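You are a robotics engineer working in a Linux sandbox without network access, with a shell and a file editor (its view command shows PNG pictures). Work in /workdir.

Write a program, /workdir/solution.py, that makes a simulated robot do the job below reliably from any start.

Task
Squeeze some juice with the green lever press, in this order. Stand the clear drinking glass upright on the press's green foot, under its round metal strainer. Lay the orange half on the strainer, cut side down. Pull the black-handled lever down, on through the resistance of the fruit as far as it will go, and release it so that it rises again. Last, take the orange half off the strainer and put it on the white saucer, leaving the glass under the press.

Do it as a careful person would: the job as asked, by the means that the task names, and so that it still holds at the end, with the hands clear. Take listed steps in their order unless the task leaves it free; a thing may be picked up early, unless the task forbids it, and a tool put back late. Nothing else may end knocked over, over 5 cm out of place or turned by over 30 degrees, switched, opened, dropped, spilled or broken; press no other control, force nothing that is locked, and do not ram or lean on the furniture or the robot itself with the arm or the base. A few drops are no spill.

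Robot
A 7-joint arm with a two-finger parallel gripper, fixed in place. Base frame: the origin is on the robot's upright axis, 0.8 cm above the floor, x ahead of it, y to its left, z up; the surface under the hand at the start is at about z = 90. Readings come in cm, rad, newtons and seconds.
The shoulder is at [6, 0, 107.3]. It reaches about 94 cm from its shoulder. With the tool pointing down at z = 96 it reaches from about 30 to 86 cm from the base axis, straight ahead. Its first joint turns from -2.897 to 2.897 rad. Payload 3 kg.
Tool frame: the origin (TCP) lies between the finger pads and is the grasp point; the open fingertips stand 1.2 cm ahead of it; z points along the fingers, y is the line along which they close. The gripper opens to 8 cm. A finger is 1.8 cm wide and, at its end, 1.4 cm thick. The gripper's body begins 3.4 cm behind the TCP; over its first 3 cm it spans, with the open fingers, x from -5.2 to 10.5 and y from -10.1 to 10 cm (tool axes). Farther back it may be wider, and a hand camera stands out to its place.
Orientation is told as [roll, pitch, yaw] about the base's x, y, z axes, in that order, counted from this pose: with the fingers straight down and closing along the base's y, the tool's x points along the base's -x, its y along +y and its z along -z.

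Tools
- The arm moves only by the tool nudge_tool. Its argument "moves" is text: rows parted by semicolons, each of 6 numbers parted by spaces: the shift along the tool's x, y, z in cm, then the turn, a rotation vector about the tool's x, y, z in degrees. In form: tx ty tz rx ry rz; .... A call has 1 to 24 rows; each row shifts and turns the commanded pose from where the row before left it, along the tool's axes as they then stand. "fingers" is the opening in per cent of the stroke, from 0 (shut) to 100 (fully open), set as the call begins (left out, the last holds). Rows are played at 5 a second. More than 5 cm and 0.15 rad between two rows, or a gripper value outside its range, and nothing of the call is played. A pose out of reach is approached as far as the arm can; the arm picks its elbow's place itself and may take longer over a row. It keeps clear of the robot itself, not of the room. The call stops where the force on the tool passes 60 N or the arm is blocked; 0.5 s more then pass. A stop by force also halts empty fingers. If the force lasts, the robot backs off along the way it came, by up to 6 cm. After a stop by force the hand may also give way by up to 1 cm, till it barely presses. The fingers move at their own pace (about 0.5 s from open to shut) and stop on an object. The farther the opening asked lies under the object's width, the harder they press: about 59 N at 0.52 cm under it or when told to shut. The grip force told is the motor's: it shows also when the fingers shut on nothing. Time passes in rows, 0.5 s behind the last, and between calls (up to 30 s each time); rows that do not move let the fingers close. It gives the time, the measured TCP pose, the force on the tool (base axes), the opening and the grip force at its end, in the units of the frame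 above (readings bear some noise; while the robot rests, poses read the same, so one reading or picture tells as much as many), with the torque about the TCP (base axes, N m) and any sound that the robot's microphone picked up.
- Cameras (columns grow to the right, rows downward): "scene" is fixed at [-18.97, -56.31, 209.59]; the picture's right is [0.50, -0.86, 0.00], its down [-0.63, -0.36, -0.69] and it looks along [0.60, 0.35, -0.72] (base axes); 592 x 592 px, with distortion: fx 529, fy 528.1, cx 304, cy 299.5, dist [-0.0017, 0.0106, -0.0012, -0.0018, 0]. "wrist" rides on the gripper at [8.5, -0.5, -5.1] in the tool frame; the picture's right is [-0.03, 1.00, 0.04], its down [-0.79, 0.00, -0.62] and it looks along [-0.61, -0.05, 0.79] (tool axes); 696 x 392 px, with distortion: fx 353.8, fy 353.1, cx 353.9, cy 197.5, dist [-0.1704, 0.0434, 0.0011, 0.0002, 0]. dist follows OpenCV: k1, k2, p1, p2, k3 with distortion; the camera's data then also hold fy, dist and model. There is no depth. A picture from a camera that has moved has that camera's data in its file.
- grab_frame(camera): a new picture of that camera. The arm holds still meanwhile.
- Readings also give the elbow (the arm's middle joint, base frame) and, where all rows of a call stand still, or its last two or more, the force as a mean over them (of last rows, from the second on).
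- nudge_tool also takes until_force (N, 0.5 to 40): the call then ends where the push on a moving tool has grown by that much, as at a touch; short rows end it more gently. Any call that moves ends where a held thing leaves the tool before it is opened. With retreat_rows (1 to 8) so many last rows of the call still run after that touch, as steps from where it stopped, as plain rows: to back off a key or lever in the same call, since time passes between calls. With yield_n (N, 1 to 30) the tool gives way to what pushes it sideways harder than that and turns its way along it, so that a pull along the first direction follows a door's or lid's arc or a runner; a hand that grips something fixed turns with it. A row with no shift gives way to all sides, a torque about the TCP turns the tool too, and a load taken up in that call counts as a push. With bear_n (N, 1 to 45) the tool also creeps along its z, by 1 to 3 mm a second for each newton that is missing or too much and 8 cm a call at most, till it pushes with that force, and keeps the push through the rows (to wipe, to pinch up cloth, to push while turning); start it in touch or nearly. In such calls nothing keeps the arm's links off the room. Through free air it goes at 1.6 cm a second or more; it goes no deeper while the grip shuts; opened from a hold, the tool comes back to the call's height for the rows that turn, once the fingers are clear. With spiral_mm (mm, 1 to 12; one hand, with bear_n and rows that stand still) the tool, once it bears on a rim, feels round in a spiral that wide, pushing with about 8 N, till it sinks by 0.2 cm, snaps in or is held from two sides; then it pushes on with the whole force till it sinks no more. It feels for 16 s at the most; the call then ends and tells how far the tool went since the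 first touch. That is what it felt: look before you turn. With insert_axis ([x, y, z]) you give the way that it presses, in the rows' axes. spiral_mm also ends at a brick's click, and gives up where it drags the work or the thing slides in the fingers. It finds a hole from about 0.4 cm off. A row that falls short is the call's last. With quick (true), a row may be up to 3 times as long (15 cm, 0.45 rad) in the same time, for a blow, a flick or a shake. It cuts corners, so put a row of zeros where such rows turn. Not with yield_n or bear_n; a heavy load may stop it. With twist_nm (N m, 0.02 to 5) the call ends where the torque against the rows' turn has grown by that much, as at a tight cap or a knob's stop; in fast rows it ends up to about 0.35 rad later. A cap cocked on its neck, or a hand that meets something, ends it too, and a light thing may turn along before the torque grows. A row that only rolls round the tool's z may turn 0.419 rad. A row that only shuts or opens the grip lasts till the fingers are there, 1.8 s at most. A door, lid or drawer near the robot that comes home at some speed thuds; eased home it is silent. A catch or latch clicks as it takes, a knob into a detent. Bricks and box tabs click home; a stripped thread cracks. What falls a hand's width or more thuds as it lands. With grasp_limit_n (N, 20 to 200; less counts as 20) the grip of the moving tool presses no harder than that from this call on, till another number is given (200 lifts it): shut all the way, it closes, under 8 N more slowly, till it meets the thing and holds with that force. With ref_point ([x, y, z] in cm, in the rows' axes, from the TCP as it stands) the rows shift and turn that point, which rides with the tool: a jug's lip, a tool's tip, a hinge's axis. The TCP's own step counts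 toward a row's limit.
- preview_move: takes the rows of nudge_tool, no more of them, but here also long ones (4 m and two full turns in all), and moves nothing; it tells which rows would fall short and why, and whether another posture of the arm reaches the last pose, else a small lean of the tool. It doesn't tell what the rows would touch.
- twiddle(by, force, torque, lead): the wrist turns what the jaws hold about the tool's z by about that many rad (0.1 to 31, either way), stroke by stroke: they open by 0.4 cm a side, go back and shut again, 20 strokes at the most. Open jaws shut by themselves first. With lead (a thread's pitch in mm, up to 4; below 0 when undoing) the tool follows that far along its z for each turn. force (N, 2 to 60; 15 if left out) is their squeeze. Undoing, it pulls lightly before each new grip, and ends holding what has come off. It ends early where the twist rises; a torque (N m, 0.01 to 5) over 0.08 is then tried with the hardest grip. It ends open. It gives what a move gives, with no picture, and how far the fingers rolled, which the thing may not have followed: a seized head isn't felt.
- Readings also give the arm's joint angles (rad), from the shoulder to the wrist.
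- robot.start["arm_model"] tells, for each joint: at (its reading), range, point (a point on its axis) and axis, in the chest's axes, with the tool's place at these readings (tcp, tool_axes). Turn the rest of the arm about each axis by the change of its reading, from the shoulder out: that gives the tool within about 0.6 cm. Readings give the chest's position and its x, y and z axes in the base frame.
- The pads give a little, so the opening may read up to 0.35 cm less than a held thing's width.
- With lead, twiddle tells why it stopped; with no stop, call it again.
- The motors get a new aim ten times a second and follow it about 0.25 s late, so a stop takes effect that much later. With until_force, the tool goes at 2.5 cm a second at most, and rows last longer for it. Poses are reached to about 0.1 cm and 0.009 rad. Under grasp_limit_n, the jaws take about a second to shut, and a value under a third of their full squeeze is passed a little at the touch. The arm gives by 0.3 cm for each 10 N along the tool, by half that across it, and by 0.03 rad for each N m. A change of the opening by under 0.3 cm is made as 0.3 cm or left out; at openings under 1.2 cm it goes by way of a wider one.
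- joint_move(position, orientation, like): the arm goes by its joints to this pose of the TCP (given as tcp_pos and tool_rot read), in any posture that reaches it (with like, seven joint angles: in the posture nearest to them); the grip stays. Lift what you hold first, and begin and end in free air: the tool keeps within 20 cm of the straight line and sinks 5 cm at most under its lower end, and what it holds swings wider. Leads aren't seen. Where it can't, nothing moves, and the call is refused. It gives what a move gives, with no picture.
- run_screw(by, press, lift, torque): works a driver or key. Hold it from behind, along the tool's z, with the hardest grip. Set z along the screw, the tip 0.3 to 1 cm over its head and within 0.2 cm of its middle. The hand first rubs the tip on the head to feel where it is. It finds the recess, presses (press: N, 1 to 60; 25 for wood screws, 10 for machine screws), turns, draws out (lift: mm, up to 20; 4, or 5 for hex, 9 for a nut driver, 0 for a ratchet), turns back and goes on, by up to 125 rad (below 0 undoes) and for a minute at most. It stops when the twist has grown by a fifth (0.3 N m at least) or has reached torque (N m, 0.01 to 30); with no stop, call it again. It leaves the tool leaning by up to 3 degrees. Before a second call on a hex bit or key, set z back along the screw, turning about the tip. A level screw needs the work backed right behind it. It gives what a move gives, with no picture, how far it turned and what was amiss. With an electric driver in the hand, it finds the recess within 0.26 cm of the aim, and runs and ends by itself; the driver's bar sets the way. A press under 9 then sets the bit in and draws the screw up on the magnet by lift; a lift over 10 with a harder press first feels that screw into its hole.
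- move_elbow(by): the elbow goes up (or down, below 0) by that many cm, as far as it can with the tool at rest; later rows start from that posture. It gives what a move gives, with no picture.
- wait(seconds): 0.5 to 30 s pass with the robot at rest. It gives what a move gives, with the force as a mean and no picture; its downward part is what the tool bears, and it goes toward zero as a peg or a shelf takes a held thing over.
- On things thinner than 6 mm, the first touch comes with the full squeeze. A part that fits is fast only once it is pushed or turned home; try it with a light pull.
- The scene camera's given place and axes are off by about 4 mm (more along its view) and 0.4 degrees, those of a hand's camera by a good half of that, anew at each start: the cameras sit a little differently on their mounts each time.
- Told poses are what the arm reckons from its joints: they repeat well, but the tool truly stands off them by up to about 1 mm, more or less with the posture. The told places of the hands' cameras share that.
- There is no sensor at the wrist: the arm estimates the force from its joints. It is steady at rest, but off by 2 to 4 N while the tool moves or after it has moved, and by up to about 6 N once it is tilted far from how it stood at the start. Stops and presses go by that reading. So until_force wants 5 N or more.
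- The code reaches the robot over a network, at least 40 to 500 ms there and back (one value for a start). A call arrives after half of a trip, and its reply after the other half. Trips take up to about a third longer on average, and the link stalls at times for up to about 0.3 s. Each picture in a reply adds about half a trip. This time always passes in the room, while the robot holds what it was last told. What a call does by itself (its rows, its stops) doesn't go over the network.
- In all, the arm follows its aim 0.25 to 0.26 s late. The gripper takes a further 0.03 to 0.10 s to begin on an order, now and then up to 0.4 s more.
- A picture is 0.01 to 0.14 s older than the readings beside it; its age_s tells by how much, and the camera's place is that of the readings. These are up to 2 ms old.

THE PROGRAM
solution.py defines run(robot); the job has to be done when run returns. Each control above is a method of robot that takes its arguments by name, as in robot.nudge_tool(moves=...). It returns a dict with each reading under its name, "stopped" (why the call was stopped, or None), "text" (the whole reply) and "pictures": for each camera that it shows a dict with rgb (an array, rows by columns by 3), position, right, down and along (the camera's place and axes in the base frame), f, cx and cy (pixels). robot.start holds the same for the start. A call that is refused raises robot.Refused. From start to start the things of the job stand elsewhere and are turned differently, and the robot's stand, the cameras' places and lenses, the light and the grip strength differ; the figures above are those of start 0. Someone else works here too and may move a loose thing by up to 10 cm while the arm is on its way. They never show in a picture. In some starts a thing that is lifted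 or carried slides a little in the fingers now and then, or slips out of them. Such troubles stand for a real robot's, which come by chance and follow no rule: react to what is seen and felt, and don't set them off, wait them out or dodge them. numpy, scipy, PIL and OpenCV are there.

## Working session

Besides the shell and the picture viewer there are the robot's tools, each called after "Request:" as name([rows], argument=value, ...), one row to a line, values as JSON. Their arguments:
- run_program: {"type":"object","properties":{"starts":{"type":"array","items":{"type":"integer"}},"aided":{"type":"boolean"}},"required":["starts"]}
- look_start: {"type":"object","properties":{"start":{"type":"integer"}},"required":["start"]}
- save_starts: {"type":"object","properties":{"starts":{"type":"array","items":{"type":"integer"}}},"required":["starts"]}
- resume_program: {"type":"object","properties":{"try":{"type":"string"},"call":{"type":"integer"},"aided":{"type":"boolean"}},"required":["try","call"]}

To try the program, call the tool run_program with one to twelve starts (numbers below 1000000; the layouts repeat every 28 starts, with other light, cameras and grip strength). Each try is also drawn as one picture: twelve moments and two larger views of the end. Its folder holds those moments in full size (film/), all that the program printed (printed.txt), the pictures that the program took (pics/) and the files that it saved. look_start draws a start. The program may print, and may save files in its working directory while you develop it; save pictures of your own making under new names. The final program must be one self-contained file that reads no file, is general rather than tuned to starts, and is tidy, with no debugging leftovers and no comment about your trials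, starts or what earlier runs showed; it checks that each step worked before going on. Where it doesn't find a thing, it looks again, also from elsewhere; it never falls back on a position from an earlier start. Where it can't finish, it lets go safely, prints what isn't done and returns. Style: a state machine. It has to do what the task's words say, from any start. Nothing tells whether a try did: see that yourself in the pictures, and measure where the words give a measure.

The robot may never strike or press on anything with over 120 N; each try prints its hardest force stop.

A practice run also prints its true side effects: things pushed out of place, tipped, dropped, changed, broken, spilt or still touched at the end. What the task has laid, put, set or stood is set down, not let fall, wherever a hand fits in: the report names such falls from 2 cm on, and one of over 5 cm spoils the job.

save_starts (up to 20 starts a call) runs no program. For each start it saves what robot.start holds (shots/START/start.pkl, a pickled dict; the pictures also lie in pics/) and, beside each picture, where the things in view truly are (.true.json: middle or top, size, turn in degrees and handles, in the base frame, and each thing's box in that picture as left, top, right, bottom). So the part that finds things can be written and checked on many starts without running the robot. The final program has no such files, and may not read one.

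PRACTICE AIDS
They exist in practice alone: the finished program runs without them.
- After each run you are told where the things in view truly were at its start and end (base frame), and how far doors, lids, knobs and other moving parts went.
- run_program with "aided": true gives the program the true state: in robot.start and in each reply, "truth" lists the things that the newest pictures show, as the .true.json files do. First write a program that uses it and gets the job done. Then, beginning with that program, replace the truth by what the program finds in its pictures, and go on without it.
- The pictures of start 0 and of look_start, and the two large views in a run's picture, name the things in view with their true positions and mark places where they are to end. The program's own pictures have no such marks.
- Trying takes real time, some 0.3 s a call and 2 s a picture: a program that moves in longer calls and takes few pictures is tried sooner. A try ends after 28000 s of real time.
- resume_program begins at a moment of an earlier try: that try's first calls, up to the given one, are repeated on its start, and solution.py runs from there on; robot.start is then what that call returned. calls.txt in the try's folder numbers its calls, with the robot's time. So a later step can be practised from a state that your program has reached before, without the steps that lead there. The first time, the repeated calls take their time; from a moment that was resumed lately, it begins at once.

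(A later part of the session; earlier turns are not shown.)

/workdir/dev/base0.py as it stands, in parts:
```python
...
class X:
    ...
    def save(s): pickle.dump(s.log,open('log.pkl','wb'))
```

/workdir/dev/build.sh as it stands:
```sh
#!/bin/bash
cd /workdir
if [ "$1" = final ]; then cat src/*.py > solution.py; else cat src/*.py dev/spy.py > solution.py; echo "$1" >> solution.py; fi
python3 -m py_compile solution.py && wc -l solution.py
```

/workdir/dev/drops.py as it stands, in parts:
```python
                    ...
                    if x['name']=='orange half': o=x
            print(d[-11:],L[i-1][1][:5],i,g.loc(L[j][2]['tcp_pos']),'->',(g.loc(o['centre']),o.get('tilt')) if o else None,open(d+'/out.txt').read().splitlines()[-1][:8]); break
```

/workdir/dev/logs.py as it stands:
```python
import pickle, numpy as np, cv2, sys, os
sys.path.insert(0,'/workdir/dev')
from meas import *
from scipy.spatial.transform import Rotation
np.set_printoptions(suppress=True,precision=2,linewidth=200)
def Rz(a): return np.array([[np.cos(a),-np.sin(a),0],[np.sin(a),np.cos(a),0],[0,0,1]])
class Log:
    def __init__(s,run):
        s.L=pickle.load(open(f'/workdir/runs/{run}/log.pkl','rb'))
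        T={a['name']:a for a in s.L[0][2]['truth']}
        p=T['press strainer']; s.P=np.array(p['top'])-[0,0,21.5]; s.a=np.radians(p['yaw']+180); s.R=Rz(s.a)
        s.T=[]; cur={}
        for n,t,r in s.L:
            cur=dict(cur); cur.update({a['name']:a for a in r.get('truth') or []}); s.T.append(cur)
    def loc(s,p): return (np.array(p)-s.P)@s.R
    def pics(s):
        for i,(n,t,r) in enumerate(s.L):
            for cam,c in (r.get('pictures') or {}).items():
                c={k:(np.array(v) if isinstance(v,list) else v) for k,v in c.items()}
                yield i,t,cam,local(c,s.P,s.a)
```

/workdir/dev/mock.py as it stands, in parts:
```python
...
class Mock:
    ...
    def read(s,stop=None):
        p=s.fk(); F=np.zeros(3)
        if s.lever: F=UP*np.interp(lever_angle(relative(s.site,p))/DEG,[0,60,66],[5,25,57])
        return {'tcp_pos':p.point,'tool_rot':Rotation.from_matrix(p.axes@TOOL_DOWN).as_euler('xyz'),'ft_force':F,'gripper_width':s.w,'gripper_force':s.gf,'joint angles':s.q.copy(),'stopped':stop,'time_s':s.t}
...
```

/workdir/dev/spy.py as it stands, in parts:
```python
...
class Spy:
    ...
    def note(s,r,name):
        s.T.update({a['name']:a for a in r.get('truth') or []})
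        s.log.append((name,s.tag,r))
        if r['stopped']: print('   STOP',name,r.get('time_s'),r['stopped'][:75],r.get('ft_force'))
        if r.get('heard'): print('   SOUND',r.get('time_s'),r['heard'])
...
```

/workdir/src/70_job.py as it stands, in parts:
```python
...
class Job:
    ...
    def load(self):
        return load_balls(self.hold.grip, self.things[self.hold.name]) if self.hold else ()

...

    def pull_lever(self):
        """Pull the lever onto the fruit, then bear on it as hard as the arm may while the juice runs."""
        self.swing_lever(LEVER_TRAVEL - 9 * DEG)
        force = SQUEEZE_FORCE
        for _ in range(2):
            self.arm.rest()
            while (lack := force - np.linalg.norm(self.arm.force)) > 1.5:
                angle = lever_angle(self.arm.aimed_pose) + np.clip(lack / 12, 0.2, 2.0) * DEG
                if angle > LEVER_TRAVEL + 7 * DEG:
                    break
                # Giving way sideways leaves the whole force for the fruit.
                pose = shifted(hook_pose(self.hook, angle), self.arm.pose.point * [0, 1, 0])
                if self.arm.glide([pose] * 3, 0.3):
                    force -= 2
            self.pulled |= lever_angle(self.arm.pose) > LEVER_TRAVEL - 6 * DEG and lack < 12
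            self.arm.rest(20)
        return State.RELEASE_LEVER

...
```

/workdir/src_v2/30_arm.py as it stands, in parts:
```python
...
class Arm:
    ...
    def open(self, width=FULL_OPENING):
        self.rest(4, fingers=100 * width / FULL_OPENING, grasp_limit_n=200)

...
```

```bash
cd /workdir && cat > dev/curve.py <<'EOF'
import pickle,sys,numpy as np,glob
import matplotlib; matplotlib.use('Agg')
import matplotlib.pyplot as plt
fig,ax=plt.subplots(1,1,figsize=(11,7))
for d in sys.argv[1:]:
    log=pickle.load(open(d+'/log.pkl','rb'))
    rows=[r for n,t,r in log if t=='pull_lever' and 'tcp_pos' in r]
    import re
    ang=float(re.search(r'RELEASE_LEVER.*angle ([\d.]+)',open(d+'/out.txt').read()).group(1))
    z=np.array([r['tcp_pos'][2] for r in rows]); F=np.array([r['ft_force'][2] for r in rows])
    a=ang-np.degrees((z-z[-1])/34.7)
    k=a>52
    ax.plot(a[k],F[k],'.-',label=d[-3:])
ax.legend(); ax.grid(); fig.savefig('v/a.png')
EOF
python3 dev/curve.py runs/031_start1* 2>&1 | tail -3
```

```text
    import matplotlib; matplotlib.use('Agg')
    ^^^^^^^^^^^^^^^^^
ModuleNotFoundError: No module named 'matplotlib'
```

```bash
cd /workdir && cat > dev/curve.py <<'EOF'
import pickle,sys,numpy as np,re
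for d in sys.argv[1:]:
    log=pickle.load(open(d+'/log.pkl','rb'))
    rows=[r for n,t,r in log if t=='pull_lever' and 'tcp_pos' in r]
    ang=float(re.search(r'RELEASE_LEVER.*angle ([\d.]+)',open(d+'/out.txt').read()).group(1))
    z=np.array([r['tcp_pos'][2] for r in rows]); F=np.array([np.linalg.norm(r['ft_force']) for r in rows])
    a=ang-np.degrees((z-z[-1])/34.7)
    k=a>52
    print(d[-3:],' '.join(f'{x:.1f}:{f:.0f}' for x,f in zip(a[k],F[k])))
EOF
python3 dev/curve.py runs/031_start1* 2>&1 | tail -13
```

```text
116 57.9:20 57.9:20 59.8:19 61.5:23 63.0:30 64.2:40 65.0:48 65.5:51 65.8:54 65.9:56 65.9:56 65.9:56 65.8:55
117 58.5:7 58.5:7 60.5:9 61.8:16 63.3:26 64.6:36 65.4:47 65.8:52 66.0:55 66.1:57 66.1:57 66.1:57 66.1:57
118 58.8:4 58.8:4 60.7:6 62.3:13 63.7:22 64.9:33 66.0:45 66.5:52 66.7:56 66.7:56 66.7:57 66.7:56
119 56.8:34 56.8:34 58.7:32 60.6:32 62.2:38 63.2:44 64.0:50 64.3:52 64.5:53 64.8:56 64.8:56 64.8:56 64.8:56
120 57.2:33 57.2:32 59.0:27 60.9:30 62.2:38 63.2:45 63.8:49 64.3:50 64.6:53 64.8:56 64.8:56 64.8:56 64.8:56
121 58.6:8 58.6:8 60.6:8 62.2:13 63.6:22 64.9:32 66.0:43 66.6:52 66.7:53 66.9:56 66.9:56 66.9:56 66.9:56
122 57.8:21 57.8:21 59.7:20 61.4:23 62.9:30 64.2:39 65.2:48 65.6:52 65.8:56 65.8:56 65.8:56 65.8:56
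123 58.6:8 58.6:8 60.5:7 62.2:10 63.5:19 64.8:29 65.8:39 66.5:45 67.0:52 67.1:55 65.1:27 66.2:37 66.8:46 67.1:51 67.2:53 67.3:55 67.3:55 67.3:55 67.3:55
124 56.7:34 56.7:35 58.5:33 60.5:32 61.9:37 63.1:44 63.8:49 64.2:51 64.6:53 64.8:54 65.0:56 65.0:56 65.0:56 65.0:56
125 57.8:22 57.8:21 59.7:21 61.5:25 62.9:31 64.1:42 64.9:47 65.5:53 65.7:55 63.5:33 64.6:43 65.2:47 65.6:52 65.7:54 65.7:54 65.7:54 65.7:54
126 57.6:21 57.7:21 59.6:22 61.3:23 62.8:30 64.2:39 65.1:45 65.6:53 65.8:56 65.8:55 65.8:56 65.8:56
127 56.8:37 56.8:37 58.4:34 60.2:34 61.8:37 62.9:45 63.6:49 64.0:51 64.3:53 64.5:55 61.9:36 63.0:44 63.6:49 63.9:50 64.2:51 64.3:52 64.4:53 61.9:36 62.9:44 63.4:47 63.8:50 63.9:51 64.0:51 64.2:52 64.2:52 64.2:52 64.2:52
```

```bash
cd /workdir && cp -r src src_v3 && dev/build.sh "EXP=dict(drop='serve_orange',row=[6,8,10,12])" && cat dev/drops.py
```

```text
1550 solution.py
import sys; sys.path.insert(0,'/workdir/dev')
from logs import *
for d in sys.argv[1:]:
    g=Log(d.split('/')[-1]); L=g.L
    for i,(n,t,r) in enumerate(L):
        if t=='recover' and L[i-1][1] in('load_orange','serve_orange'):
            j=max(k for k in range(i) if 'tcp_pos' in L[k][2]); o=None
            for k in range(i+3,len(L)):
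                if L[k][1] not in('recover','survey'): break
                for x in L[k][2].get('truth') or []:
                    if x['name']=='orange half': o=x
            print(d[-11:],L[i-1][1][:5],i,g.loc(L[j][2]['tcp_pos']),'->',(g.loc(o['centre']),o.get('tilt')) if o else None,open(d+'/out.txt').read().splitlines()[-1][:8]); break
```

Request:
run_program(starts=[1,2,4,5,7,9,11,13], aided=true)

```text
start 1: the program ran to its end; ended at 318 s after 182 calls; force stops 0; side effects: orange half was dropped, not set down; orange half was let fall 17 cm into its place; picture: runs/032_start1/film.png
truly, at the start (base frame, cm): juice glass middle [41.1, -6.6, 94.4], turned 96.0 degrees; foot of the orange press top [59.3, 19.8, 90.6], turned 178.0 degrees; orange half middle [38.1, 40.9, 90.6]; press strainer top [59.3, 19.8, 110.7], turned 178.0 degrees; orange press lever middle [63.0, 19.7, 130.8], turned to -0.0 degrees (shut 0.0, open 68.0); saucer middle [61.9, 36.3, 90.2], turned -178.0 degrees; carbonator clamp lever middle [62.2, -18.3, 124.4], turned to 0.0 degrees (shut 0.0, open 60.0); gas cylinder valve middle [69.1, -27.5, 120.9], turned to 0.0 degrees (shut 0.0, open 90.0); gas key middle [65.2, -11.9, 100.2], slid to -0.0 (shut 0.0, open 0.4)
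truly, at the end (base frame, cm): juice glass middle [59.0, 19.4, 95.8], turned 76.0 degrees; orange half middle [61.6, 35.9, 91.9]; press strainer top [59.3, 19.8, 110.7], turned 178.0 degrees; orange press lever middle [63.0, 19.7, 130.8], turned to -0.0 degrees (shut 0.0, open 68.0); saucer middle [61.9, 35.8, 90.3], turned -178.0 degrees; nut mill run key middle [56.1, 56.4, 104.2], slid to -0.0 (shut 0.0, open 0.4); carbonator clamp lever middle [62.2, -18.3, 124.4], turned to 0.0 degrees (shut 0.0, open 60.0); gas key middle [65.2, -11.9, 100.2], slid to -0.0 (shut 0.0, open 0.4)
truly, parts that move: orange press lever turns from 0 (shut) to 68 (open) degrees: -0 at the start, -0 to 65.9 on the way, -0 at the end; carbonator clamp lever turns from 0 (shut) to 60 (open) degrees: 0 at the start, 0 to 0 on the way, 0 at the end; gas cylinder valve turns from 0 (shut) to 90 (open) degrees: 0 at the start, 0 to 0 on the way, 0 at the end; gas key slides from 0 (shut) to 4 (open) mm: -0 at the start, -0 to -0 on the way, -0 at the end; nut mill run key slides from 0 (shut) to 4 (open) mm: -0 at the start, -0 to -0 on the way, -0 at the end; nut hopper lid turns from 0 (shut) to 100 (open) degrees: -0 at the start, -0 to -0 on the way, -0 at the end; nut butter mill power switch turns from -25 (shut) to 25 (open) degrees: -25 at the start, -25 to -25 on the way, -25 at the end; top label drawer slides from 0 (shut) to 400 (open) mm: 0 at the start, 0 to 0 on the way, 0 at the end
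SERVE_ORANGE: stopped: the held thing left the tool (forced)
Done: the juice is in the glass under the press, and the orange half is on the saucer.

start 2: the program ran to its end; ended at 288 s after 186 calls; force stops 0; side effects: none; picture: runs/032_start2/film.png
truly, at the start (base frame, cm): juice glass middle [55.0, 28.2, 95.6], turned -79.0 degrees; foot of the orange press top [41.6, 40.6, 91.8], turned -128.0 degrees; orange half middle [14.0, 36.6, 91.8]; press strainer top [41.6, 40.6, 111.9], turned -128.0 degrees; orange press lever middle [43.9, 43.5, 131.9], turned to -0.0 degrees (shut 0.0, open 68.0); saucer middle [38.4, 62.9, 91.4], turned 152.0 degrees; carbonator clamp lever middle [73.9, 20.2, 125.5], turned to 0.0 degrees (shut 0.0, open 60.0); table water bottle middle [71.6, -12.2, 100.4], turned -40.0 degrees; gas cylinder valve middle [85.4, 20.2, 122.0], turned to 0.0 degrees (shut 0.0, open 90.0); farm milk bottle middle [85.6, -15.0, 98.9], turned -38.0 degrees
truly, at the end (base frame, cm): juice glass middle [41.8, 40.0, 97.0], turned -28.0 degrees; orange half middle [38.2, 62.9, 93.0]; press strainer top [41.6, 40.6, 111.9], turned -128.0 degrees; orange press lever middle [43.9, 43.5, 131.9], turned to -0.0 degrees (shut 0.0, open 68.0); saucer middle [38.4, 62.9, 91.4], turned 152.0 degrees; nut mill run key middle [10.3, 59.8, 105.4], slid to -0.0 (shut 0.0, open 0.4); carbonator clamp lever middle [73.9, 20.2, 125.5], turned to 0.0 degrees (shut 0.0, open 60.0); gas key middle [70.5, 26.4, 101.4], slid to -0.0 (shut 0.0, open 0.4)
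truly, parts that move: orange press lever turns from 0 (shut) to 68 (open) degrees: -0 at the start, -0 to 66.9 on the way, -0 at the end; carbonator clamp lever turns from 0 (shut) to 60 (open) degrees: 0 at the start, 0 to 0 on the way, 0 at the end; gas cylinder valve turns from 0 (shut) to 90 (open) degrees: 0 at the start, 0 to 0 on the way, 0 at the end; gas key slides from 0 (shut) to 4 (open) mm: -0 at the start, -0 to -0 on the way, -0 at the end; nut mill run key slides from 0 (shut) to 4 (open) mm: -0 at the start, -0 to -0 on the way, -0 at the end; nut hopper lid turns from 0 (shut) to 100 (open) degrees: -0 at the start, -0 to -0 on the way, -0 at the end; nut butter mill power switch turns from -25 (shut) to 25 (open) degrees: -25 at the start, -25 to -25 on the way, -25 at the end; top label drawer slides from 0 (shut) to 400 (open) mm: 0 at the start, 0 to 0 on the way, 0 at the end
SERVE_ORANGE: stopped: the held thing left the tool (forced)
Done: the juice is in the glass under the press, and the orange half is on the saucer.

start 4: the program ran to its end; ended at 815 s after 451 calls; force stops 0; side effects: orange half was dropped, not set down; orange half was let fall 22 cm into its place; picture: runs/032_start4/film.png
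truly, at the start (base frame, cm): juice glass middle [51.6, 32.1, 95.4], turned 9.0 degrees; foot of the orange press top [39.5, 44.9, 91.8], turned -139.0 degrees; orange half middle [10.7, 45.5, 91.8]; press strainer top [39.5, 44.9, 111.8], turned -139.0 degrees; orange press lever middle [42.2, 47.3, 131.9], turned to -0.0 degrees (shut 0.0, open 68.0); saucer middle [25.8, 60.9, 91.3], turned 71.0 degrees; carbonator clamp lever middle [67.5, 19.0, 125.5], turned to 0.0 degrees (shut 0.0, open 60.0); gas cylinder valve middle [78.7, 16.9, 122.0], turned to 0.0 degrees (shut 0.0, open 90.0); table water bottle middle [66.7, -13.5, 100.3], turned -57.0 degrees; farm milk bottle middle [72.6, -17.8, 98.8], turned -49.0 degrees; gas key middle [65.3, 25.7, 101.4], slid to -0.0 (shut 0.0, open 0.4)
truly, at the end (base frame, cm): juice glass middle [39.7, 44.4, 96.8], turned 76.0 degrees; foot of the orange press top [39.5, 44.9, 91.8], turned -139.0 degrees; orange half middle [26.2, 55.8, 93.3]; press strainer top [39.5, 44.9, 111.8], turned -139.0 degrees; orange press lever middle [42.2, 47.3, 131.9], turned to -0.0 degrees (shut 0.0, open 68.0); saucer middle [23.7, 63.7, 91.3], turned 75.0 degrees; nut mill run key middle [12.2, 69.6, 105.4], slid to -0.0 (shut 0.0, open 0.4); nut butter mill power switch middle [1.6, 80.2, 96.2], turned to -25.0 degrees (shut -25.0, open 25.0)
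truly, parts that move: orange press lever turns from 0 (shut) to 68 (open) degrees: -0 at the start, -0 to 65.9 on the way, -0 at the end; carbonator clamp lever turns from 0 (shut) to 60 (open) degrees: 0 at the start, 0 to 0 on the way, 0 at the end; gas cylinder valve turns from 0 (shut) to 90 (open) degrees: 0 at the start, 0 to 0 on the way, 0 at the end; gas key slides from 0 (shut) to 4 (open) mm: -0 at the start, -0 to -0 on the way, -0 at the end; nut mill run key slides from 0 (shut) to 4 (open) mm: -0 at the start, -0 to -0 on the way, -0 at the end; nut hopper lid turns from 0 (shut) to 100 (open) degrees: -0 at the start, -0 to -0 on the way, -0 at the end; nut butter mill power switch turns from -25 (shut) to 25 (open) degrees: -25 at the start, -25 to -25 on the way, -25 at the end; top label drawer slides from 0 (shut) to 400 (open) mm: 0 at the start, 0 to 0 on the way, 0 at the end
_ORANGE: stopped: the held thing left the tool (forced)
TAKE_ORANGE: the orange is not to be seen where it was
TAKE_ORANGE: the orange is not to be seen where it was
TAKE_ORANGE: the orange is not to be seen where it was
TAKE_ORANGE: the orange is not to be seen where it was
TAKE_ORANGE: the orange is not to be seen where it was
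TAKE_ORANGE: the orange is not to be seen where it was
TAKE_ORANGE: the orange is not to be seen where it was
TAKE_ORANGE: the orange is not to be seen where it was
TAKE_ORANGE: the orange is not to be seen where it was
Not done: putting the orange half on the saucer.

start 5: the program ran to its end; ended at 314 s after 187 calls; force stops 0; side effects: none; picture: runs/032_start5/film.png
truly, at the start (base frame, cm): juice glass middle [39.2, -12.8, 95.1], turned -105.0 degrees; foot of the orange press top [58.9, 12.6, 91.8], turned -178.0 degrees; orange half middle [35.8, 30.7, 91.8]; press strainer top [58.9, 12.6, 111.9], turned -178.0 degrees; orange press lever middle [62.5, 12.7, 132.0], turned to -0.0 degrees (shut 0.0, open 68.0); saucer middle [71.1, 35.6, 91.4], turned -155.0 degrees; carbonator clamp lever middle [64.4, -25.2, 125.5], turned to 0.0 degrees (shut 0.0, open 60.0); gas cylinder valve middle [71.8, -33.9, 122.1], turned to 0.0 degrees (shut 0.0, open 90.0); gas key middle [66.9, -18.6, 101.4], slid to -0.0 (shut 0.0, open 0.4); table water bottle middle [41.8, -40.0, 100.4], turned -37.0 degrees
truly, at the end (base frame, cm): juice glass middle [58.8, 11.7, 96.5], turned -126.0 degrees; foot of the orange press top [58.9, 12.6, 91.8], turned -178.0 degrees; orange half middle [71.0, 35.5, 92.2]; press strainer top [58.9, 12.6, 111.9], turned -178.0 degrees; orange press lever middle [62.5, 12.7, 132.0], turned to -0.0 degrees (shut 0.0, open 68.0); saucer middle [71.4, 35.8, 91.4], turned -158.0 degrees; carbonator clamp lever middle [64.4, -25.2, 125.5], turned to 0.0 degrees (shut 0.0, open 60.0); nut mill run key middle [53.1, 48.9, 105.4], slid to -0.0 (shut 0.0, open 0.4); gas key middle [66.9, -18.6, 101.4], slid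 to -0.0 (shut 0.0, open 0.4)
truly, parts that move: orange press lever turns from 0 (shut) to 68 (open) degrees: -0 at the start, -0 to 66 on the way, -0 at the end; carbonator clamp lever turns from 0 (shut) to 60 (open) degrees: 0 at the start, 0 to 0 on the way, 0 at the end; gas cylinder valve turns from 0 (shut) to 90 (open) degrees: 0 at the start, 0 to 0 on the way, 0 at the end; gas key slides from 0 (shut) to 4 (open) mm: -0 at the start, -0 to -0 on the way, -0 at the end; nut mill run key slides from 0 (shut) to 4 (open) mm: -0 at the start, -0 to -0 on the way, -0 at the end; nut hopper lid turns from 0 (shut) to 100 (open) degrees: -0 at the start, -0 to -0 on the way, -0 at the end; nut butter mill power switch turns from -25 (shut) to 25 (open) degrees: -25 at the start, -25 to -25 on the way, -25 at the end; top label drawer slides from 0 (shut) to 400 (open) mm: 0 at the start, 0 to 0 on the way, 0 at the end
SERVE_ORANGE: stopped: the held thing left the tool (forced)
Done: the juice is in the glass under the press, and the orange half is on the saucer.

start 7: the program ran to its end; ended at 506 s after 335 calls; force stops 0; side effects: orange half was dropped, not set down; orange half was let fall 19 cm into its place; picture: runs/032_start7/film.png
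truly, at the start (base frame, cm): juice glass middle [38.5, 29.1, 94.2], turned -27.0 degrees; foot of the orange press top [50.3, 41.6, 90.4], turned -140.0 degrees; orange half middle [19.6, 43.3, 90.4]; press strainer top [50.3, 41.6, 110.5], turned -140.0 degrees; orange press lever middle [53.0, 43.9, 130.6], turned to -0.0 degrees (shut 0.0, open 68.0); saucer middle [34.0, 53.0, 90.0], turned 40.0 degrees; carbonator clamp lever middle [77.5, 14.8, 124.1], turned to 0.0 degrees (shut 0.0, open 60.0); table water bottle middle [71.4, -17.6, 99.0], turned -30.0 degrees; gas cylinder valve middle [88.7, 12.4, 120.7], turned to 0.0 degrees (shut 0.0, open 90.0); farm milk bottle middle [81.5, -22.1, 97.5], turned -50.0 degrees
truly, at the end (base frame, cm): juice glass middle [49.9, 41.1, 95.6], turned -57.0 degrees; orange half middle [34.3, 53.0, 90.8]; press strainer top [50.3, 41.6, 110.5], turned -140.0 degrees; orange press lever middle [53.0, 43.9, 130.6], turned to -0.0 degrees (shut 0.0, open 68.0); saucer middle [34.5, 53.1, 90.0], turned 40.0 degrees; nut mill run key middle [23.7, 67.0, 104.0], slid to -0.0 (shut 0.0, open 0.4); carbonator clamp lever middle [77.5, 14.8, 124.1], turned to 0.0 degrees (shut 0.0, open 60.0); gas key middle [75.5, 21.6, 100.0], slid to -0.0 (shut 0.0, open 0.4)
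truly, parts that move: orange press lever turns from 0 (shut) to 68 (open) degrees: -0 at the start, -0 to 66.5 on the way, -0 at the end; carbonator clamp lever turns from 0 (shut) to 60 (open) degrees: 0 at the start, 0 to 0 on the way, 0 at the end; gas cylinder valve turns from 0 (shut) to 90 (open) degrees: 0 at the start, 0 to 0 on the way, 0 at the end; gas key slides from 0 (shut) to 4 (open) mm: -0 at the start, -0 to -0 on the way, -0 at the end; nut mill run key slides from 0 (shut) to 4 (open) mm: -0 at the start, -0 to -0 on the way, -0 at the end; nut hopper lid turns from 0 (shut) to 100 (open) degrees: -0 at the start, -0 to -0 on the way, -0 at the end; nut butter mill power switch turns from -25 (shut) to 25 (open) degrees: -25 at the start, -25 to -25 on the way, -25 at the end; top label drawer slides from 0 (shut) to 400 (open) mm: 0 at the start, 0 to 0 on the way, 0 at the end
 far along as the tool got
TAKE_ORANGE: stopped in row 6: the force on the tool changed by as much as was asked; the commanded pose now lies on the row's line, as far along as the tool got
TAKE_ORANGE: stopped in row 6: the force on the tool changed by as much as was asked; the commanded pose now lies on the row's line, as far along as the tool got
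TAKE_ORANGE: stopped in row 6: the force on the tool changed by as much as was asked; the commanded pose now lies on the row's line, as far along as the tool got
Done: the juice is in the glass under the press, and the orange half is on the saucer.

start 9: the program ran to its end; ended at 365 s after 216 calls; force stops 0; side effects: none; picture: runs/032_start9/film.png
truly, at the start (base frame, cm): juice glass middle [50.7, -29.9, 94.4], turned -136.0 degrees; foot of the orange press top [66.1, 9.9, 90.7], turned -180.0 degrees; orange half middle [44.1, 29.5, 90.7]; press strainer top [66.1, 9.9, 110.8], turned -180.0 degrees; orange press lever middle [69.7, 9.9, 130.9], turned to -0.0 degrees (shut 0.0, open 68.0); saucer middle [62.5, 34.1, 90.3], turned -56.0 degrees; carbonator clamp lever middle [70.0, -28.1, 124.4], turned to 0.0 degrees (shut 0.0, open 60.0)
truly, at the end (base frame, cm): juice glass middle [65.9, 9.4, 95.8], turned -97.0 degrees; foot of the orange press top [66.1, 9.9, 90.7], turned -180.0 degrees; orange half middle [62.1, 34.2, 91.1]; press strainer top [66.1, 9.9, 110.8], turned -180.0 degrees; orange press lever middle [69.7, 9.9, 130.9], turned to -0.0 degrees (shut 0.0, open 68.0); saucer middle [62.5, 34.4, 90.3], turned -56.0 degrees; carbonator clamp lever middle [70.0, -28.1, 124.4], turned to 0.0 degrees (shut 0.0, open 60.0); gas key middle [72.8, -21.6, 100.3], slid to -0.0 (shut 0.0, open 0.4)
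truly, parts that move: orange press lever turns from 0 (shut) to 68 (open) degrees: -0 at the start, -0 to 66.9 on the way, -0 at the end; carbonator clamp lever turns from 0 (shut) to 60 (open) degrees: 0 at the start, 0 to 0 on the way, 0 at the end; gas key slides from 0 (shut) to 4 (open) mm: -0 at the start, -0 to -0 on the way, -0 at the end; nut mill run key slides from 0 (shut) to 4 (open) mm: -0 at the start, -0 to -0 on the way, -0 at the end; nut hopper lid turns from 0 (shut) to 100 (open) degrees: -0 at the start, -0 to -0 on the way, -0 at the end; nut butter mill power switch turns from -25 (shut) to 25 (open) degrees: -25 at the start, -25 to -25 on the way, -25 at the end; top label drawer slides from 0 (shut) to 400 (open) mm: 0 at the start, 0 to 0 on the way, 0 at the end
SERVE_ORANGE: stopped: the held thing left the tool (forced)
Done: the juice is in the glass under the press, and the orange half is on the saucer.

start 11: the program ran to its end; ended at 727 s after 468 calls; force stops 0; side effects: the hand isn't clear of orange press lever; picture: runs/032_start11/film.png
truly, at the start (base frame, cm): juice glass middle [63.1, 41.4, 95.5], turned 38.0 degrees; foot of the orange press top [32.3, 65.1, 92.2], turned -89.0 degrees; orange half middle [12.2, 43.9, 92.2]; press strainer top [32.3, 65.1, 112.3], turned -89.0 degrees; orange press lever middle [32.2, 68.7, 132.4], turned to -0.0 degrees (shut 0.0, open 68.0); saucer middle [13.1, 70.7, 91.8], turned -83.0 degrees
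truly, at the end (base frame, cm): juice glass middle [32.4, 64.4, 96.9], turned 48.0 degrees; orange half middle [4.8, 68.6, 93.7]; press strainer top [32.3, 65.1, 112.3], turned -89.0 degrees; orange press lever middle [32.2, 68.7, 132.4], turned to -0.0 degrees (shut 0.0, open 68.0); saucer middle [12.8, 70.6, 91.8], turned -89.0 degrees; nut mill run key middle [-4.1, 59.9, 105.8], slid to -0.0 (shut 0.0, open 0.4); nut hopper lid middle [-11.9, 72.2, 145.3], turned to -0.0 degrees (shut 0.0, open 100.0); nut butter mill power switch middle [-19.1, 58.7, 96.7], turned to -25.0 degrees (shut -25.0, open 25.0)
truly, parts that move: orange press lever turns from 0 (shut) to 68 (open) degrees: -0 at the start, -0 to 66 on the way, -0 at the end; carbonator clamp lever turns from 0 (shut) to 60 (open) degrees: 0 at the start, 0 to 0 on the way, 0 at the end; nut mill run key slides from 0 (shut) to 4 (open) mm: -0 at the start, -0 to -0 on the way, -0 at the end; nut butter mill power switch turns from -25 (shut) to 25 (open) degrees: -25 at the start, -25 to -25 on the way, -25 at the end; nut hopper lid turns from 0 (shut) to 100 (open) degrees: -0 at the start, -0 to -0 on the way, -0 at the end; gas key slides from 0 (shut) to 4 (open) mm: -0 at the start, -0 to -0 on the way, -0 at the end; gas cylinder valve turns from 0 (shut) to 90 (open) degrees: 0 at the start, 0 to 0 on the way, 0 at the end; top label drawer slides from 0 (shut) to 400 (open) mm: 0 at the start, 0 to 0 on the way, 0 at the end
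SERVE_ORANGE: stopped: the held thing left the tool (forced)
TAKE_ORANGE: the orange is not to be seen where it was
TAKE_ORANGE: the orange is not to be seen where it was
TAKE_ORANGE: the fingers shut to 4.0 cm, which is no grip on the orange
TAKE_ORANGE: no free way for the arm
TAKE_ORANGE: no free way for the arm
TAKE_ORANGE: the orange is not to be seen where it was
TAKE_ORANGE: no free way for the arm
TAKE_ORANGE: the orange is not to be seen where it was
TAKE_ORANGE: the orange is not to be seen where it was
Not done: putting the orange half on the saucer.

start 13: the program ran to its end; ended at 295 s after 185 calls; force stops 0; side effects: none; picture: runs/032_start13/film.png
truly, at the start (base frame, cm): juice glass middle [24.9, -22.8, 95.2], turned -84.0 degrees; foot of the orange press top [58.0, -26.9, 92.0], turned 134.0 degrees; orange half middle [56.8, 3.2, 92.0]; press strainer top [58.0, -26.9, 112.1], turned 134.0 degrees; orange press lever middle [60.5, -29.5, 132.1], turned to -0.0 degrees (shut 0.0, open 68.0); saucer middle [73.1, -16.1, 91.5], turned 133.0 degrees; nut mill run key middle [81.2, 1.5, 105.6], slid to -0.0 (shut 0.0, open 0.4); nut hopper lid middle [95.3, -2.2, 145.1], turned to -0.0 degrees (shut 0.0, open 100.0)
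truly, at the end (base frame, cm): juice glass middle [57.4, -27.0, 96.6], turned -134.0 degrees; orange half middle [72.6, -16.1, 92.4]; press strainer top [58.0, -26.9, 112.1], turned 134.0 degrees; orange press lever middle [60.5, -29.5, 132.1], turned to -0.0 degrees (shut 0.0, open 68.0); saucer middle [72.5, -16.2, 91.5], turned 131.0 degrees; nut mill run key middle [81.2, 1.5, 105.6], slid to -0.0 (shut 0.0, open 0.4); carbonator clamp lever middle [33.4, -56.2, 125.7], turned to 0.0 degrees (shut 0.0, open 60.0); gas key middle [40.1, -53.7, 101.6], slid to -0.0 (shut 0.0, open 0.4)
truly, parts that move: orange press lever turns from 0 (shut) to 68 (open) degrees: -0 at the start, -0 to 66.5 on the way, -0 at the end; nut mill run key slides from 0 (shut) to 4 (open) mm: -0 at the start, -0 to -0 on the way, -0 at the end; nut hopper lid turns from 0 (shut) to 100 (open) degrees: -0 at the start, -0 to -0 on the way, -0 at the end; nut butter mill power switch turns from -25 (shut) to 25 (open) degrees: -25 at the start, -25 to -25 on the way, -25 at the end; carbonator clamp lever turns from 0 (shut) to 60 (open) degrees: 0 at the start, 0 to 0 on the way, 0 at the end; gas key slides from 0 (shut) to 4 (open) mm: -0 at the start, -0 to -0 on the way, -0 at the end; top label drawer slides from 0 (shut) to 400 (open) mm: 0 at the start, 0 to 0 on the way, 0 at the end
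SERVE_ORANGE: stopped: the held thing left the tool (forced)
Done: the juice is in the glass under the press, and the orange half is on the saucer.
```

```bash
cd /workdir && python3 dev/drops.py runs/032_start*; for s in 1 2 7; do echo == $s; sed -n '/SERVE_ORANGE/,$p' runs/032_start$s/out.txt | cut -c1-170 | grep -v measure_glass | head -42; done
```

```text
/032_start1 serve 131 [-2.9  17.46 22.45] -> (array([ 1.35, 18.56,  2.6 ]), None) Done: th
032_start11 serve 132 [-0.39  9.07 25.48] -> (array([ 3.55, 25.84,  3.3 ]), None) Not done
032_start13 serve 128 [-3.32 14.96 22.62] -> (array([-9.22, 13.77,  1.4 ]), None) Done: th
/032_start2 serve 133 [ 0.62 13.12 25.14] -> (array([-5.38, 19.4 ,  2.1 ]), None) Done: th
/032_start4 serve 131 [-0.22  8.92 25.44] -> (array([-2.89, 16.95,  3.  ]), None) Not done
/032_start5 serve 132 [-0.25  8.92 25.43] -> (array([ 1.78, 25.15,  1.4 ]), None) Done: th
/032_start7 serve 134 [-6.95 15.92 22.52] -> (array([-5.47, 18.69,  1.8 ]), None) Done: th
/032_start9 serve 137 [-0.06  8.76 25.49] -> (array([ 4.4, 17.3,  1.4]), None) Done: th
== 1
[129] 235s SERVE_ORANGE tcp [-0.26 -0.13 23.67] h 0 w 6.04 F [ 1. -1.  0.]
   STOP nudge_tool 240.5 stopped: the held thing left the tool (forced) [0.3, 0.4, 0.9]
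   SOUND 240.5 thud
SERVE_ORANGE: stopped: the held thing left the tool (forced)
[131] 240s RECOVER tcp [-2.57 17.44 22.48] h -19 w 8.0 F [0. 0. 1.]
[134] 247s SURVEY tcp [-9.23 19.71 35.44] h -19 w 8.0 F [-0. -2.  1.]
   [152] find glass [0.93, 0.93, 0, 0.94] [-0.19 -0.54  1.4 ] err [-0.13 -0.1  -0.03]
   [152] find saucer [1.0, 1.0, 0.66, 0.79] [ 1.7  16.69  0.  ] err [-0.65 -0.04 -0.08]
   [152] find orange [0.68, 0.81, 0, 0, 0.56, 1.0, 1.0, 1.0] [ 1.68 18.57  0.  ] err [-0.02  0.05 -1.23]
[153] 267s TAKE_ORANGE tcp [-12.95 -15.99  28.99] h 45 w 8.0 F [-2.  1.  2.]
   [159] track orange [0.93] [ 1.49 18.43  0.  ] err [-0.2  -0.09 -1.23]
   [161] track orange [0.91] [ 1.41 18.46  0.  ] err [-0.29 -0.05 -1.23]
   [163] grasp orange tilt 23 6.17 23.6 [ 1.7  18.51  1.33]
[164] 290s SERVE_ORANGE tcp [ 1.42 18.44  3.3 ] h -0 w 6.17 F [ 0. -0.  9.]
   [167] track saucer [0.72] [ 1.91 16.18  0.  ] err [-0.45  0.15 -0.18]
   [169] track saucer [0.58] [ 1.98 16.2   0.  ] err [-0.38  0.17 -0.18]
   STOP nudge_tool 305.0 stopped in row 13: the force on the tool changed by as much as was asked; t [-0.9, 0.7, 4.4]
   [172] touch True [-0.15 -0.    1.01] [-1.  1.  4.] [ 2.06 16.22  1.43] 0
   [176] track saucer [0.75] [ 1.66 15.95  0.  ] err [-0.71 -0.08 -0.18]
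   [176] track orange [0.95] [ 1.96 16.13  0.  ] err [-0.1   0.   -1.33]
[177] 311s INSPECT tcp [-5.05 17.4  16.44] h -10 w 8.0 F [ 2. -1.  3.]
   [181] track glass [0.95] [-0.31 -0.48  1.4 ] err [-0.25 -0.03 -0.03]
   [181] sees_juice True
Done: the juice is in the glass under the press, and the orange half is on the saucer.
== 2
[131] 212s SERVE_ORANGE tcp [ 0.05  0.34 23.59] h 0 w 6.25 F [-0.  1.  1.]
   STOP nudge_tool 216.8 stopped: the held thing left the tool (forced) [-2.0, 0.2, 1.9]
   SOUND 216.8 thud
SERVE_ORANGE: stopped: the held thing left the tool (forced)
[133] 217s RECOVER tcp [ 0.42 12.89 25.46] h -3 w 8.0 F [-1.  2.  2.]
[136] 222s SURVEY tcp [-6.59 13.28 38.45] h -3 w 8.0 F [2. 3. 0.]
   [156] find glass [0.84, 1.0, 0.56, 0.97] [-0.33 -0.59  1.4 ] err [ 0.15  0.18 -0.27]
   [156] find saucer [0.72, 0.99, 0, 0.66] [15.22 16.2   0.  ] err [-0.16  0.11 -0.37]
   [156] find orange [0, 0, 0, 0, 1.0, 1.0, 1.0, 1.0] [-5.49 19.42  0.  ] err [ 0.12  0.29 -1.02]
[157] 242s TAKE_ORANGE tcp [-12.98 -15.99  28.98] h 45 w 8.0 F [1. 1. 2.]
   [163] track orange [0.95] [-5.38 19.27  0.  ] err [ 0.24  0.14 -1.02]
   [165] track orange [0.93] [-5.43 19.26  0.  ] err [ 0.19  0.13 -1.02]
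   [167] grasp orange tilt 23 6.34 19.8 [-5.6  19.27  1.02]
[168] 263s SERVE_ORANGE tcp [-5.4  19.25  3.15] h -0 w 6.34 F [-2.  1.  6.]
   [171] track saucer [0.96] [15.57 16.16  0.  ] err [ 0.19  0.07 -0.37]
   [173] track saucer [0.88] [15.63 16.13  0.  ] err [ 0.24  0.04 -0.37]
   STOP nudge_tool 276.3 stopped in row 13: the force on the tool changed by as much as was asked; t [-1.7, -0.8, 1.5]
   [176] touch True [-0.15  0.01  1.22] [-2.  1.  2.] [15.26 16.25  1.52] 0
   [180] track saucer [0.96] [15.59 16.24  0.  ] err [ 0.21  0.15 -0.37]
   [180] track orange [0.96] [15.71 16.36  0.  ] err [ 0.45  0.11 -1.52]
[181] 282s INSPECT tcp [ 8.83 18.51 16.55] h -20 w 8.0 F [-0.  2.  1.]
   [185] track glass [1.0] [-0.23 -0.56  1.4 ] err [ 0.25  0.21 -0.27]
   [185] sees_juice True
Done: the juice is in the glass under the press, and the orange half is on the saucer.
== 7
[132] 222s SERVE_ORANGE tcp [-0.14 -0.15 23.55] h 0 w 6.14 F [ 1. -2. -1.]
   STOP nudge_tool 227.2 stopped: the held thing left the tool (forced) [0.5, -1.2, -0.6]
SERVE_ORANGE: stopped: the held thing left the tool (forced)
[134] 227s RECOVER tcp [-6.88 15.62 22.52] h 11 w 7.94 F [-0. -1. -1.]
[137] 233s SURVEY tcp [-13.8   14.22  35.56] h 11 w 7.94 F [ 1. -2.  0.]
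   [158] find glass [0.95, 0.99, 0, 0.94] [-0.49 -0.34  1.4 ] err [-0.06  0.03  0.  ]
   [158] find saucer [1.0, 1.0, 1.0, 1.0] [-5.58 19.    0.  ] err [-0.46  0.07 -0.05]
   [158] find orange [1.0, 0.97, 0.9, 0.88, 0.56, 0, 0.66, 0.65] [-5.43 18.86  0.  ] err [-0.01  0.47 -0.4 ]
[159] 254s TAKE_ORANGE tcp [-13.04 -16.07  29.04] h 45 w 7.94 F [ 1. -1.  1.]
   [166] track orange [0.96] [-5.51 18.34  0.  ] err [-0.09 -0.05 -0.4 ]
   [168] track orange [0.99] [-5.54 18.32  0.  ] err [-0.12 -0.08 -0.4 ]
   STOP nudge_tool 273.3 stopped in row 6: the force on the tool changed by as much as was asked; th [2.5, 0.3, 2.7]
TAKE_ORANGE: stopped in row 6: the force on the tool changed by as much as was asked; the commanded pose now lies on the row's line, as far along as the tool got
[170] 273s RECOVER tcp [-5.56 18.26  2.88] h 10 w 7.97 F [ 2. -1.  3.]
[173] 279s SURVEY tcp [-12.54  16.92  15.81] h 10 w 7.94 F [ 1. -1.  0.]
   [193] find glass [0.76, 0.99, 0, 0.95] [-0.5  -0.36  1.4 ] err [-0.07  0.01  0.  ]
   [193] find saucer [1.0, 1.0, 1.0, 1.0] [-5.53 19.02  0.  ] err [-0.49  0.16 -0.05]
   [193] find orange [1.0, 1.0, 0.89, 0.89, 0.62, 0.6, 0.64, 0.69] [-5.35 18.89  0.  ] err [-0.01  0.56 -0.4 ]
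[194] 302s TAKE_ORANGE tcp [-13.03 -16.03  28.98] h 45 w 7.94 F [1. 0. 0.]
   [201] track orange [0.95] [-5.47 18.4   0.  ] err [-0.12  0.07 -0.4 ]
   [203] track orange [0.97] [-5.54 18.39  0.  ] err [-0.2   0.05 -0.4 ]
   STOP nudge_tool 323.6 stopped in row 6: the force on the tool changed by as much as was asked; th [2.1, 0.3, 3.2]
TAKE_ORANGE: stopped in row 6: the force on the tool changed by as much as was asked; the commanded pose now lies on the row's line, as far along as the tool got
[205] 324s RECOVER tcp [-5.59 18.45  2.86] h 0 w 7.94 F [ 2. -1.  3.]
[208] 329s SURVEY tcp [-12.69  18.21  15.77] h 0 w 7.94 F [ 2. -1. -1.]
   [228] find glass [0.76, 0.91, 0, 0.95] [-0.47 -0.33  1.4 ] err [-0.04  0.05  0.  ]
   [228] find saucer [1.0, 1.0, 1.0, 0.97] [-5.41 19.11  0.  ] err [-0.5   0.1  -0.05]
   [228] find orange [1.0, 1.0, 0.9, 0.89, 0.65, 0, 0.61, 0.65] [-5.23 18.99  0.  ] err [-0.02  0.5  -0.4 ]
[229] 352s TAKE_ORANGE tcp [-13.05 -15.98  29.  ] h 45 w 7.94 F [0. 0. 1.]
   [237] track orange [0.94] [-5.31 18.53  0.  ] err [-0.09  0.05 -0.4 ]
   [239] track orange [1.0] [-5.39 18.5   0.  ] err [-0.18  0.01 -0.4 ]
   STOP nudge_tool 373.2 stopped in row 6: the force on the tool changed by as much as was asked; th [0.8, -1.8, 4.2]
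TAKE_ORANGE: stopped in row 6: the force on the tool changed by as much as was asked; the commanded pose now lies on the row's line, as far along as the tool got
[241] 373s RECOVER tcp [-5.44 18.48  2.84] h 0 w 7.97 F [-1. -2.  4.]
[244] 379s SURVEY tcp [-12.55  18.42  15.68] h 0 w 7.94 F [ 1. -1.  0.]
   [265] find glass [0.75, 0.99, 0, 0.95] [-0.52 -0.34  1.4 ] err [-0.09  0.04  0.  ]
   [265] find saucer [1.0, 1.0, 1.0, 0.99] [-5.34 19.1   0.  ] err [-0.5   0.15 -0.05]
   [265] find orange [1.0, 1.0, 0.9, 0.88, 0.62, 0.56, 0.6, 0.64] [-5.15 18.99  0.  ] err [-0.01  0.56 -0.4 ]
[266] 402s TAKE_ORANGE tcp [-13.03 -16.06  29.01] h 45 w 7.94 F [ 1. -2. -0.]
   [273] track orange [0.99] [-5.21 18.52  0.  ] err [-0.07  0.1  -0.4 ]
   [275] track orange [1.0] [-5.29 18.52  0.  ] err [-0.15  0.09 -0.4 ]
   STOP nudge_tool 424.2 stopped in row 6: the force on the tool changed by as much as was asked; th [1.1, -0.5, 4.3]
```

```bash
cd /workdir && for s in 4 11; do echo == $s; sed -n '/SERVE_ORANGE/,$p' runs/032_start$s/out.txt | cut -c1-150 | grep -v 'measure_glass\|find glass' | head -16; done; cat dev/logs.py | head -40; python3 - <<'EOF'
import pickle,numpy as np
from PIL import Image
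ims=[]
for s in (4,11):
    L=pickle.load(open(f'/workdir/runs/032_start{s}/log.pkl','rb'))
    i0=[i for i,(n,t,r) in enumerate(L) if t=='recover'][0]
    P=[r['pictures']['wrist']['rgb'] for n,t,r in L[i0:] if n=='grab_frame']
    ims.append(np.hstack([P[1],P[4]]))
Image.fromarray(np.vstack(ims).astype(np.uint8)).save('/workdir/v/a.png')
EOF
```

```text
== 4
[129] 264s SERVE_ORANGE tcp [-0.13  0.06 23.61] h 0 w 6.08 F [-0.  0. -2.]
   STOP nudge_tool 269.2 stopped: the held thing left the tool (forced) [-1.2, 0.2, -2.0]
   SOUND 269.2 thud
SERVE_ORANGE: stopped: the held thing left the tool (forced)
[131] 269s RECOVER tcp [-0.14  8.89 25.51] h 0 w 7.97 F [-1.  1. -2.]
[134] 276s SURVEY tcp [-7.17  8.88 38.44] h 0 w 7.97 F [ 0. -2. -2.]
   [154] find saucer [0.84, 0.85, 0.85, 0.78] [ 0.27 24.53  0.  ] err [-0.27  0.02 -0.03]
   [154] find orange [0.72, 0.66, 0.64, 0.63, 0.61, 0, 0.65, 0.57] [-1.79 17.79  0.  ] err [ 1.01  0.87 -1.58]
[155] 304s TAKE_GLASS tcp [-12.99 -16.    28.94] h 45 w 7.97 F [ 0. -2.  0.]
   [159] track glass [0.93] [ 0.19 -6.53  1.4 ] err [-0.04  0.09 -0.08]
   [161] track glass [0.94] [ 0.14 -6.57  1.4 ] err [-0.09  0.04 -0.08]
   [163] sees_glass_walls True 0
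   [165] grasp glass tilt 64 6.67 36.1 [ 0.16 -6.55  1.48]
[166] 334s SLIDE_GLASS tcp [-0.24 -7.3   9.9 ] h 60 w 6.67 F [ 1. -0. -2.]
   STOP nudge_tool 341.7 stopped in row 5: the force on the tool changed by as much as was asked; th [1.2, -1.0, -1.1]
   [169] touch True [ 0.06 -0.06  0.88] [ 0. -2. -1.] [-0.17 -0.55  1.48] 0
== 11
[130] 225s SERVE_ORANGE tcp [ 0.01  0.11 23.56] h -0 w 6.04 F [-2.  2.  2.]
   STOP nudge_tool 229.3 stopped: the held thing left the tool (forced) [0.0, -1.9, 1.1]
   SOUND 229.3 thud
SERVE_ORANGE: stopped: the held thing left the tool (forced)
[132] 229s RECOVER tcp [-0.01  8.92 25.47] h -0 w 8.0 F [-2.  0.  1.]
[135] 235s SURVEY tcp [-6.98  8.9  38.44] h -0 w 8.0 F [-1.  1. -1.]
   [158] find saucer [0.93, 0.84, 0.64, 0.85] [ 5.78 19.27  0.  ] err [-0.5   0.04 -0.04]
   [158] find orange [0, 0.57, 0.59, 0.63, 0, 0, 0.74, 0.75] MISSED true [ 4.02 25.68  1.89]
   [162] find saucer [0.93, 0.84, 0.64, 0.85, 0.86] [ 5.77 19.27  0.  ] err [-0.5   0.04 -0.04]
   [162] find orange [0, 0.57, 0.59, 0.63, 0, 0, 0, 0.74, 0.75, 0.61] [ 2.54 23.09  0.  ] err [-1.48 -2.59 -1.89]
[163] 270s TAKE_ORANGE tcp [-14.03 -17.94  33.02] h 0 w 8.0 F [-2. -0. -2.]
   [170] track orange [0.61] MISSED true [ 4.02 25.68  1.89]
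TAKE_ORANGE: the orange is not to be seen where it was
[172] 287s RECOVER tcp [-4.42 19.08 15.95] h 30 w 8.0 F [0. 1. 1.]
[175] 292s SURVEY tcp [-10.54  15.56  28.93] h 30 w 8.0 F [-0.  2. -0.]
   [201] find saucer [0.91, 0.84, 0.62, 0.84] [ 5.77 19.27  0.  ] err [-0.5   0.05 -0.04]
import pickle, numpy as np, cv2, sys, os
sys.path.insert(0,'/workdir/dev')
from meas import *
from scipy.spatial.transform import Rotation
np.set_printoptions(suppress=True,precision=2,linewidth=200)
def Rz(a): return np.array([[np.cos(a),-np.sin(a),0],[np.sin(a),np.cos(a),0],[0,0,1]])
class Log:
    def __init__(s,run):
        s.L=pickle.load(open(f'/workdir/runs/{run}/log.pkl','rb'))
        T={a['name']:a for a in s.L[0][2]['truth']}
        p=T['press strainer']; s.P=np.array(p['top'])-[0,0,21.5]; s.a=np.radians(p['yaw']+180); s.R=Rz(s.a)
        s.T=[]; cur={}
        for n,t,r in s.L:
            cur=dict(cur); cur.update({a['name']:a for a in r.get('truth') or []}); s.T.append(cur)
    def loc(s,p): return (np.array(p)-s.P)@s.R
    def pics(s):
        for i,(n,t,r) in enumerate(s.L):
            for cam,c in (r.get('pictures') or {}).items():
                c={k:(np.array(v) if isinstance(v,list) else v) for k,v in c.items()}
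                yield i,t,cam,local(c,s.P,s.a)
```

View /workdir/v/a.png

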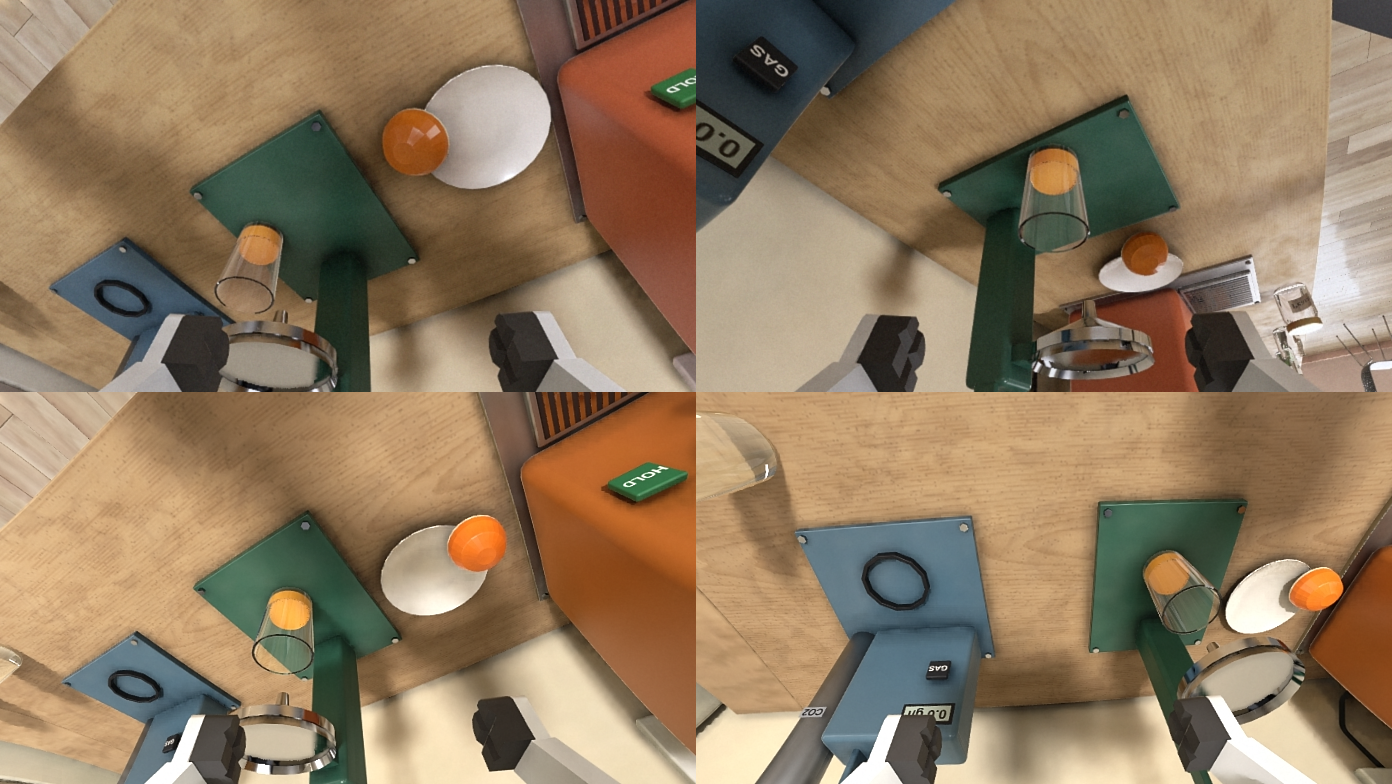

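```bash
cd /workdir && for f in runs/*/out.txt; do d=$(dirname $f); l=$(grep -E '^[A-Z_]+: .*(left the|has slid)' $f | grep -v forced | cut -c1-22 | tr '\n' '|'); [ -n "$l" ] && echo "$(basename $d) $l $(tail -1 $f | cut -c1-8)"; done; ls -d runs/*_start* | sed 's/.*start//' | sort -u | wc -l
```

```text
013_start1 STAGE_GLASS: stopped i| Done: th
015_start3 STAGE_GLASS: stopped i| Done: th
017_start31 STAGE_GLASS: stopped i|STAGE_GLASS: the glass|SERVE_ORANGE: stopped | Not done
017_start43 STAGE_GLASS: stopped i| Done: th
018_start35 SERVE_ORANGE: stopped | Done: th
018_start36 STAGE_GLASS: stopped i|SERVE_ORANGE: stopped | Not done
018_start45 STAGE_GLASS: stopped i| Done: th
023_start31 SLIDE_GLASS: the glass| Done: th
025_start102 STAGE_GLASS: stopped i|LOAD_ORANGE: stopped i| Done: th
030_start106 STAGE_GLASS: stopped i| Done: th
030_start111 STAGE_GLASS: stopped i|STAGE_GLASS: the glass|LOAD_ORANGE: stopped i| Done: th
030_start115 SERVE_ORANGE: stopped | Not done
78
```

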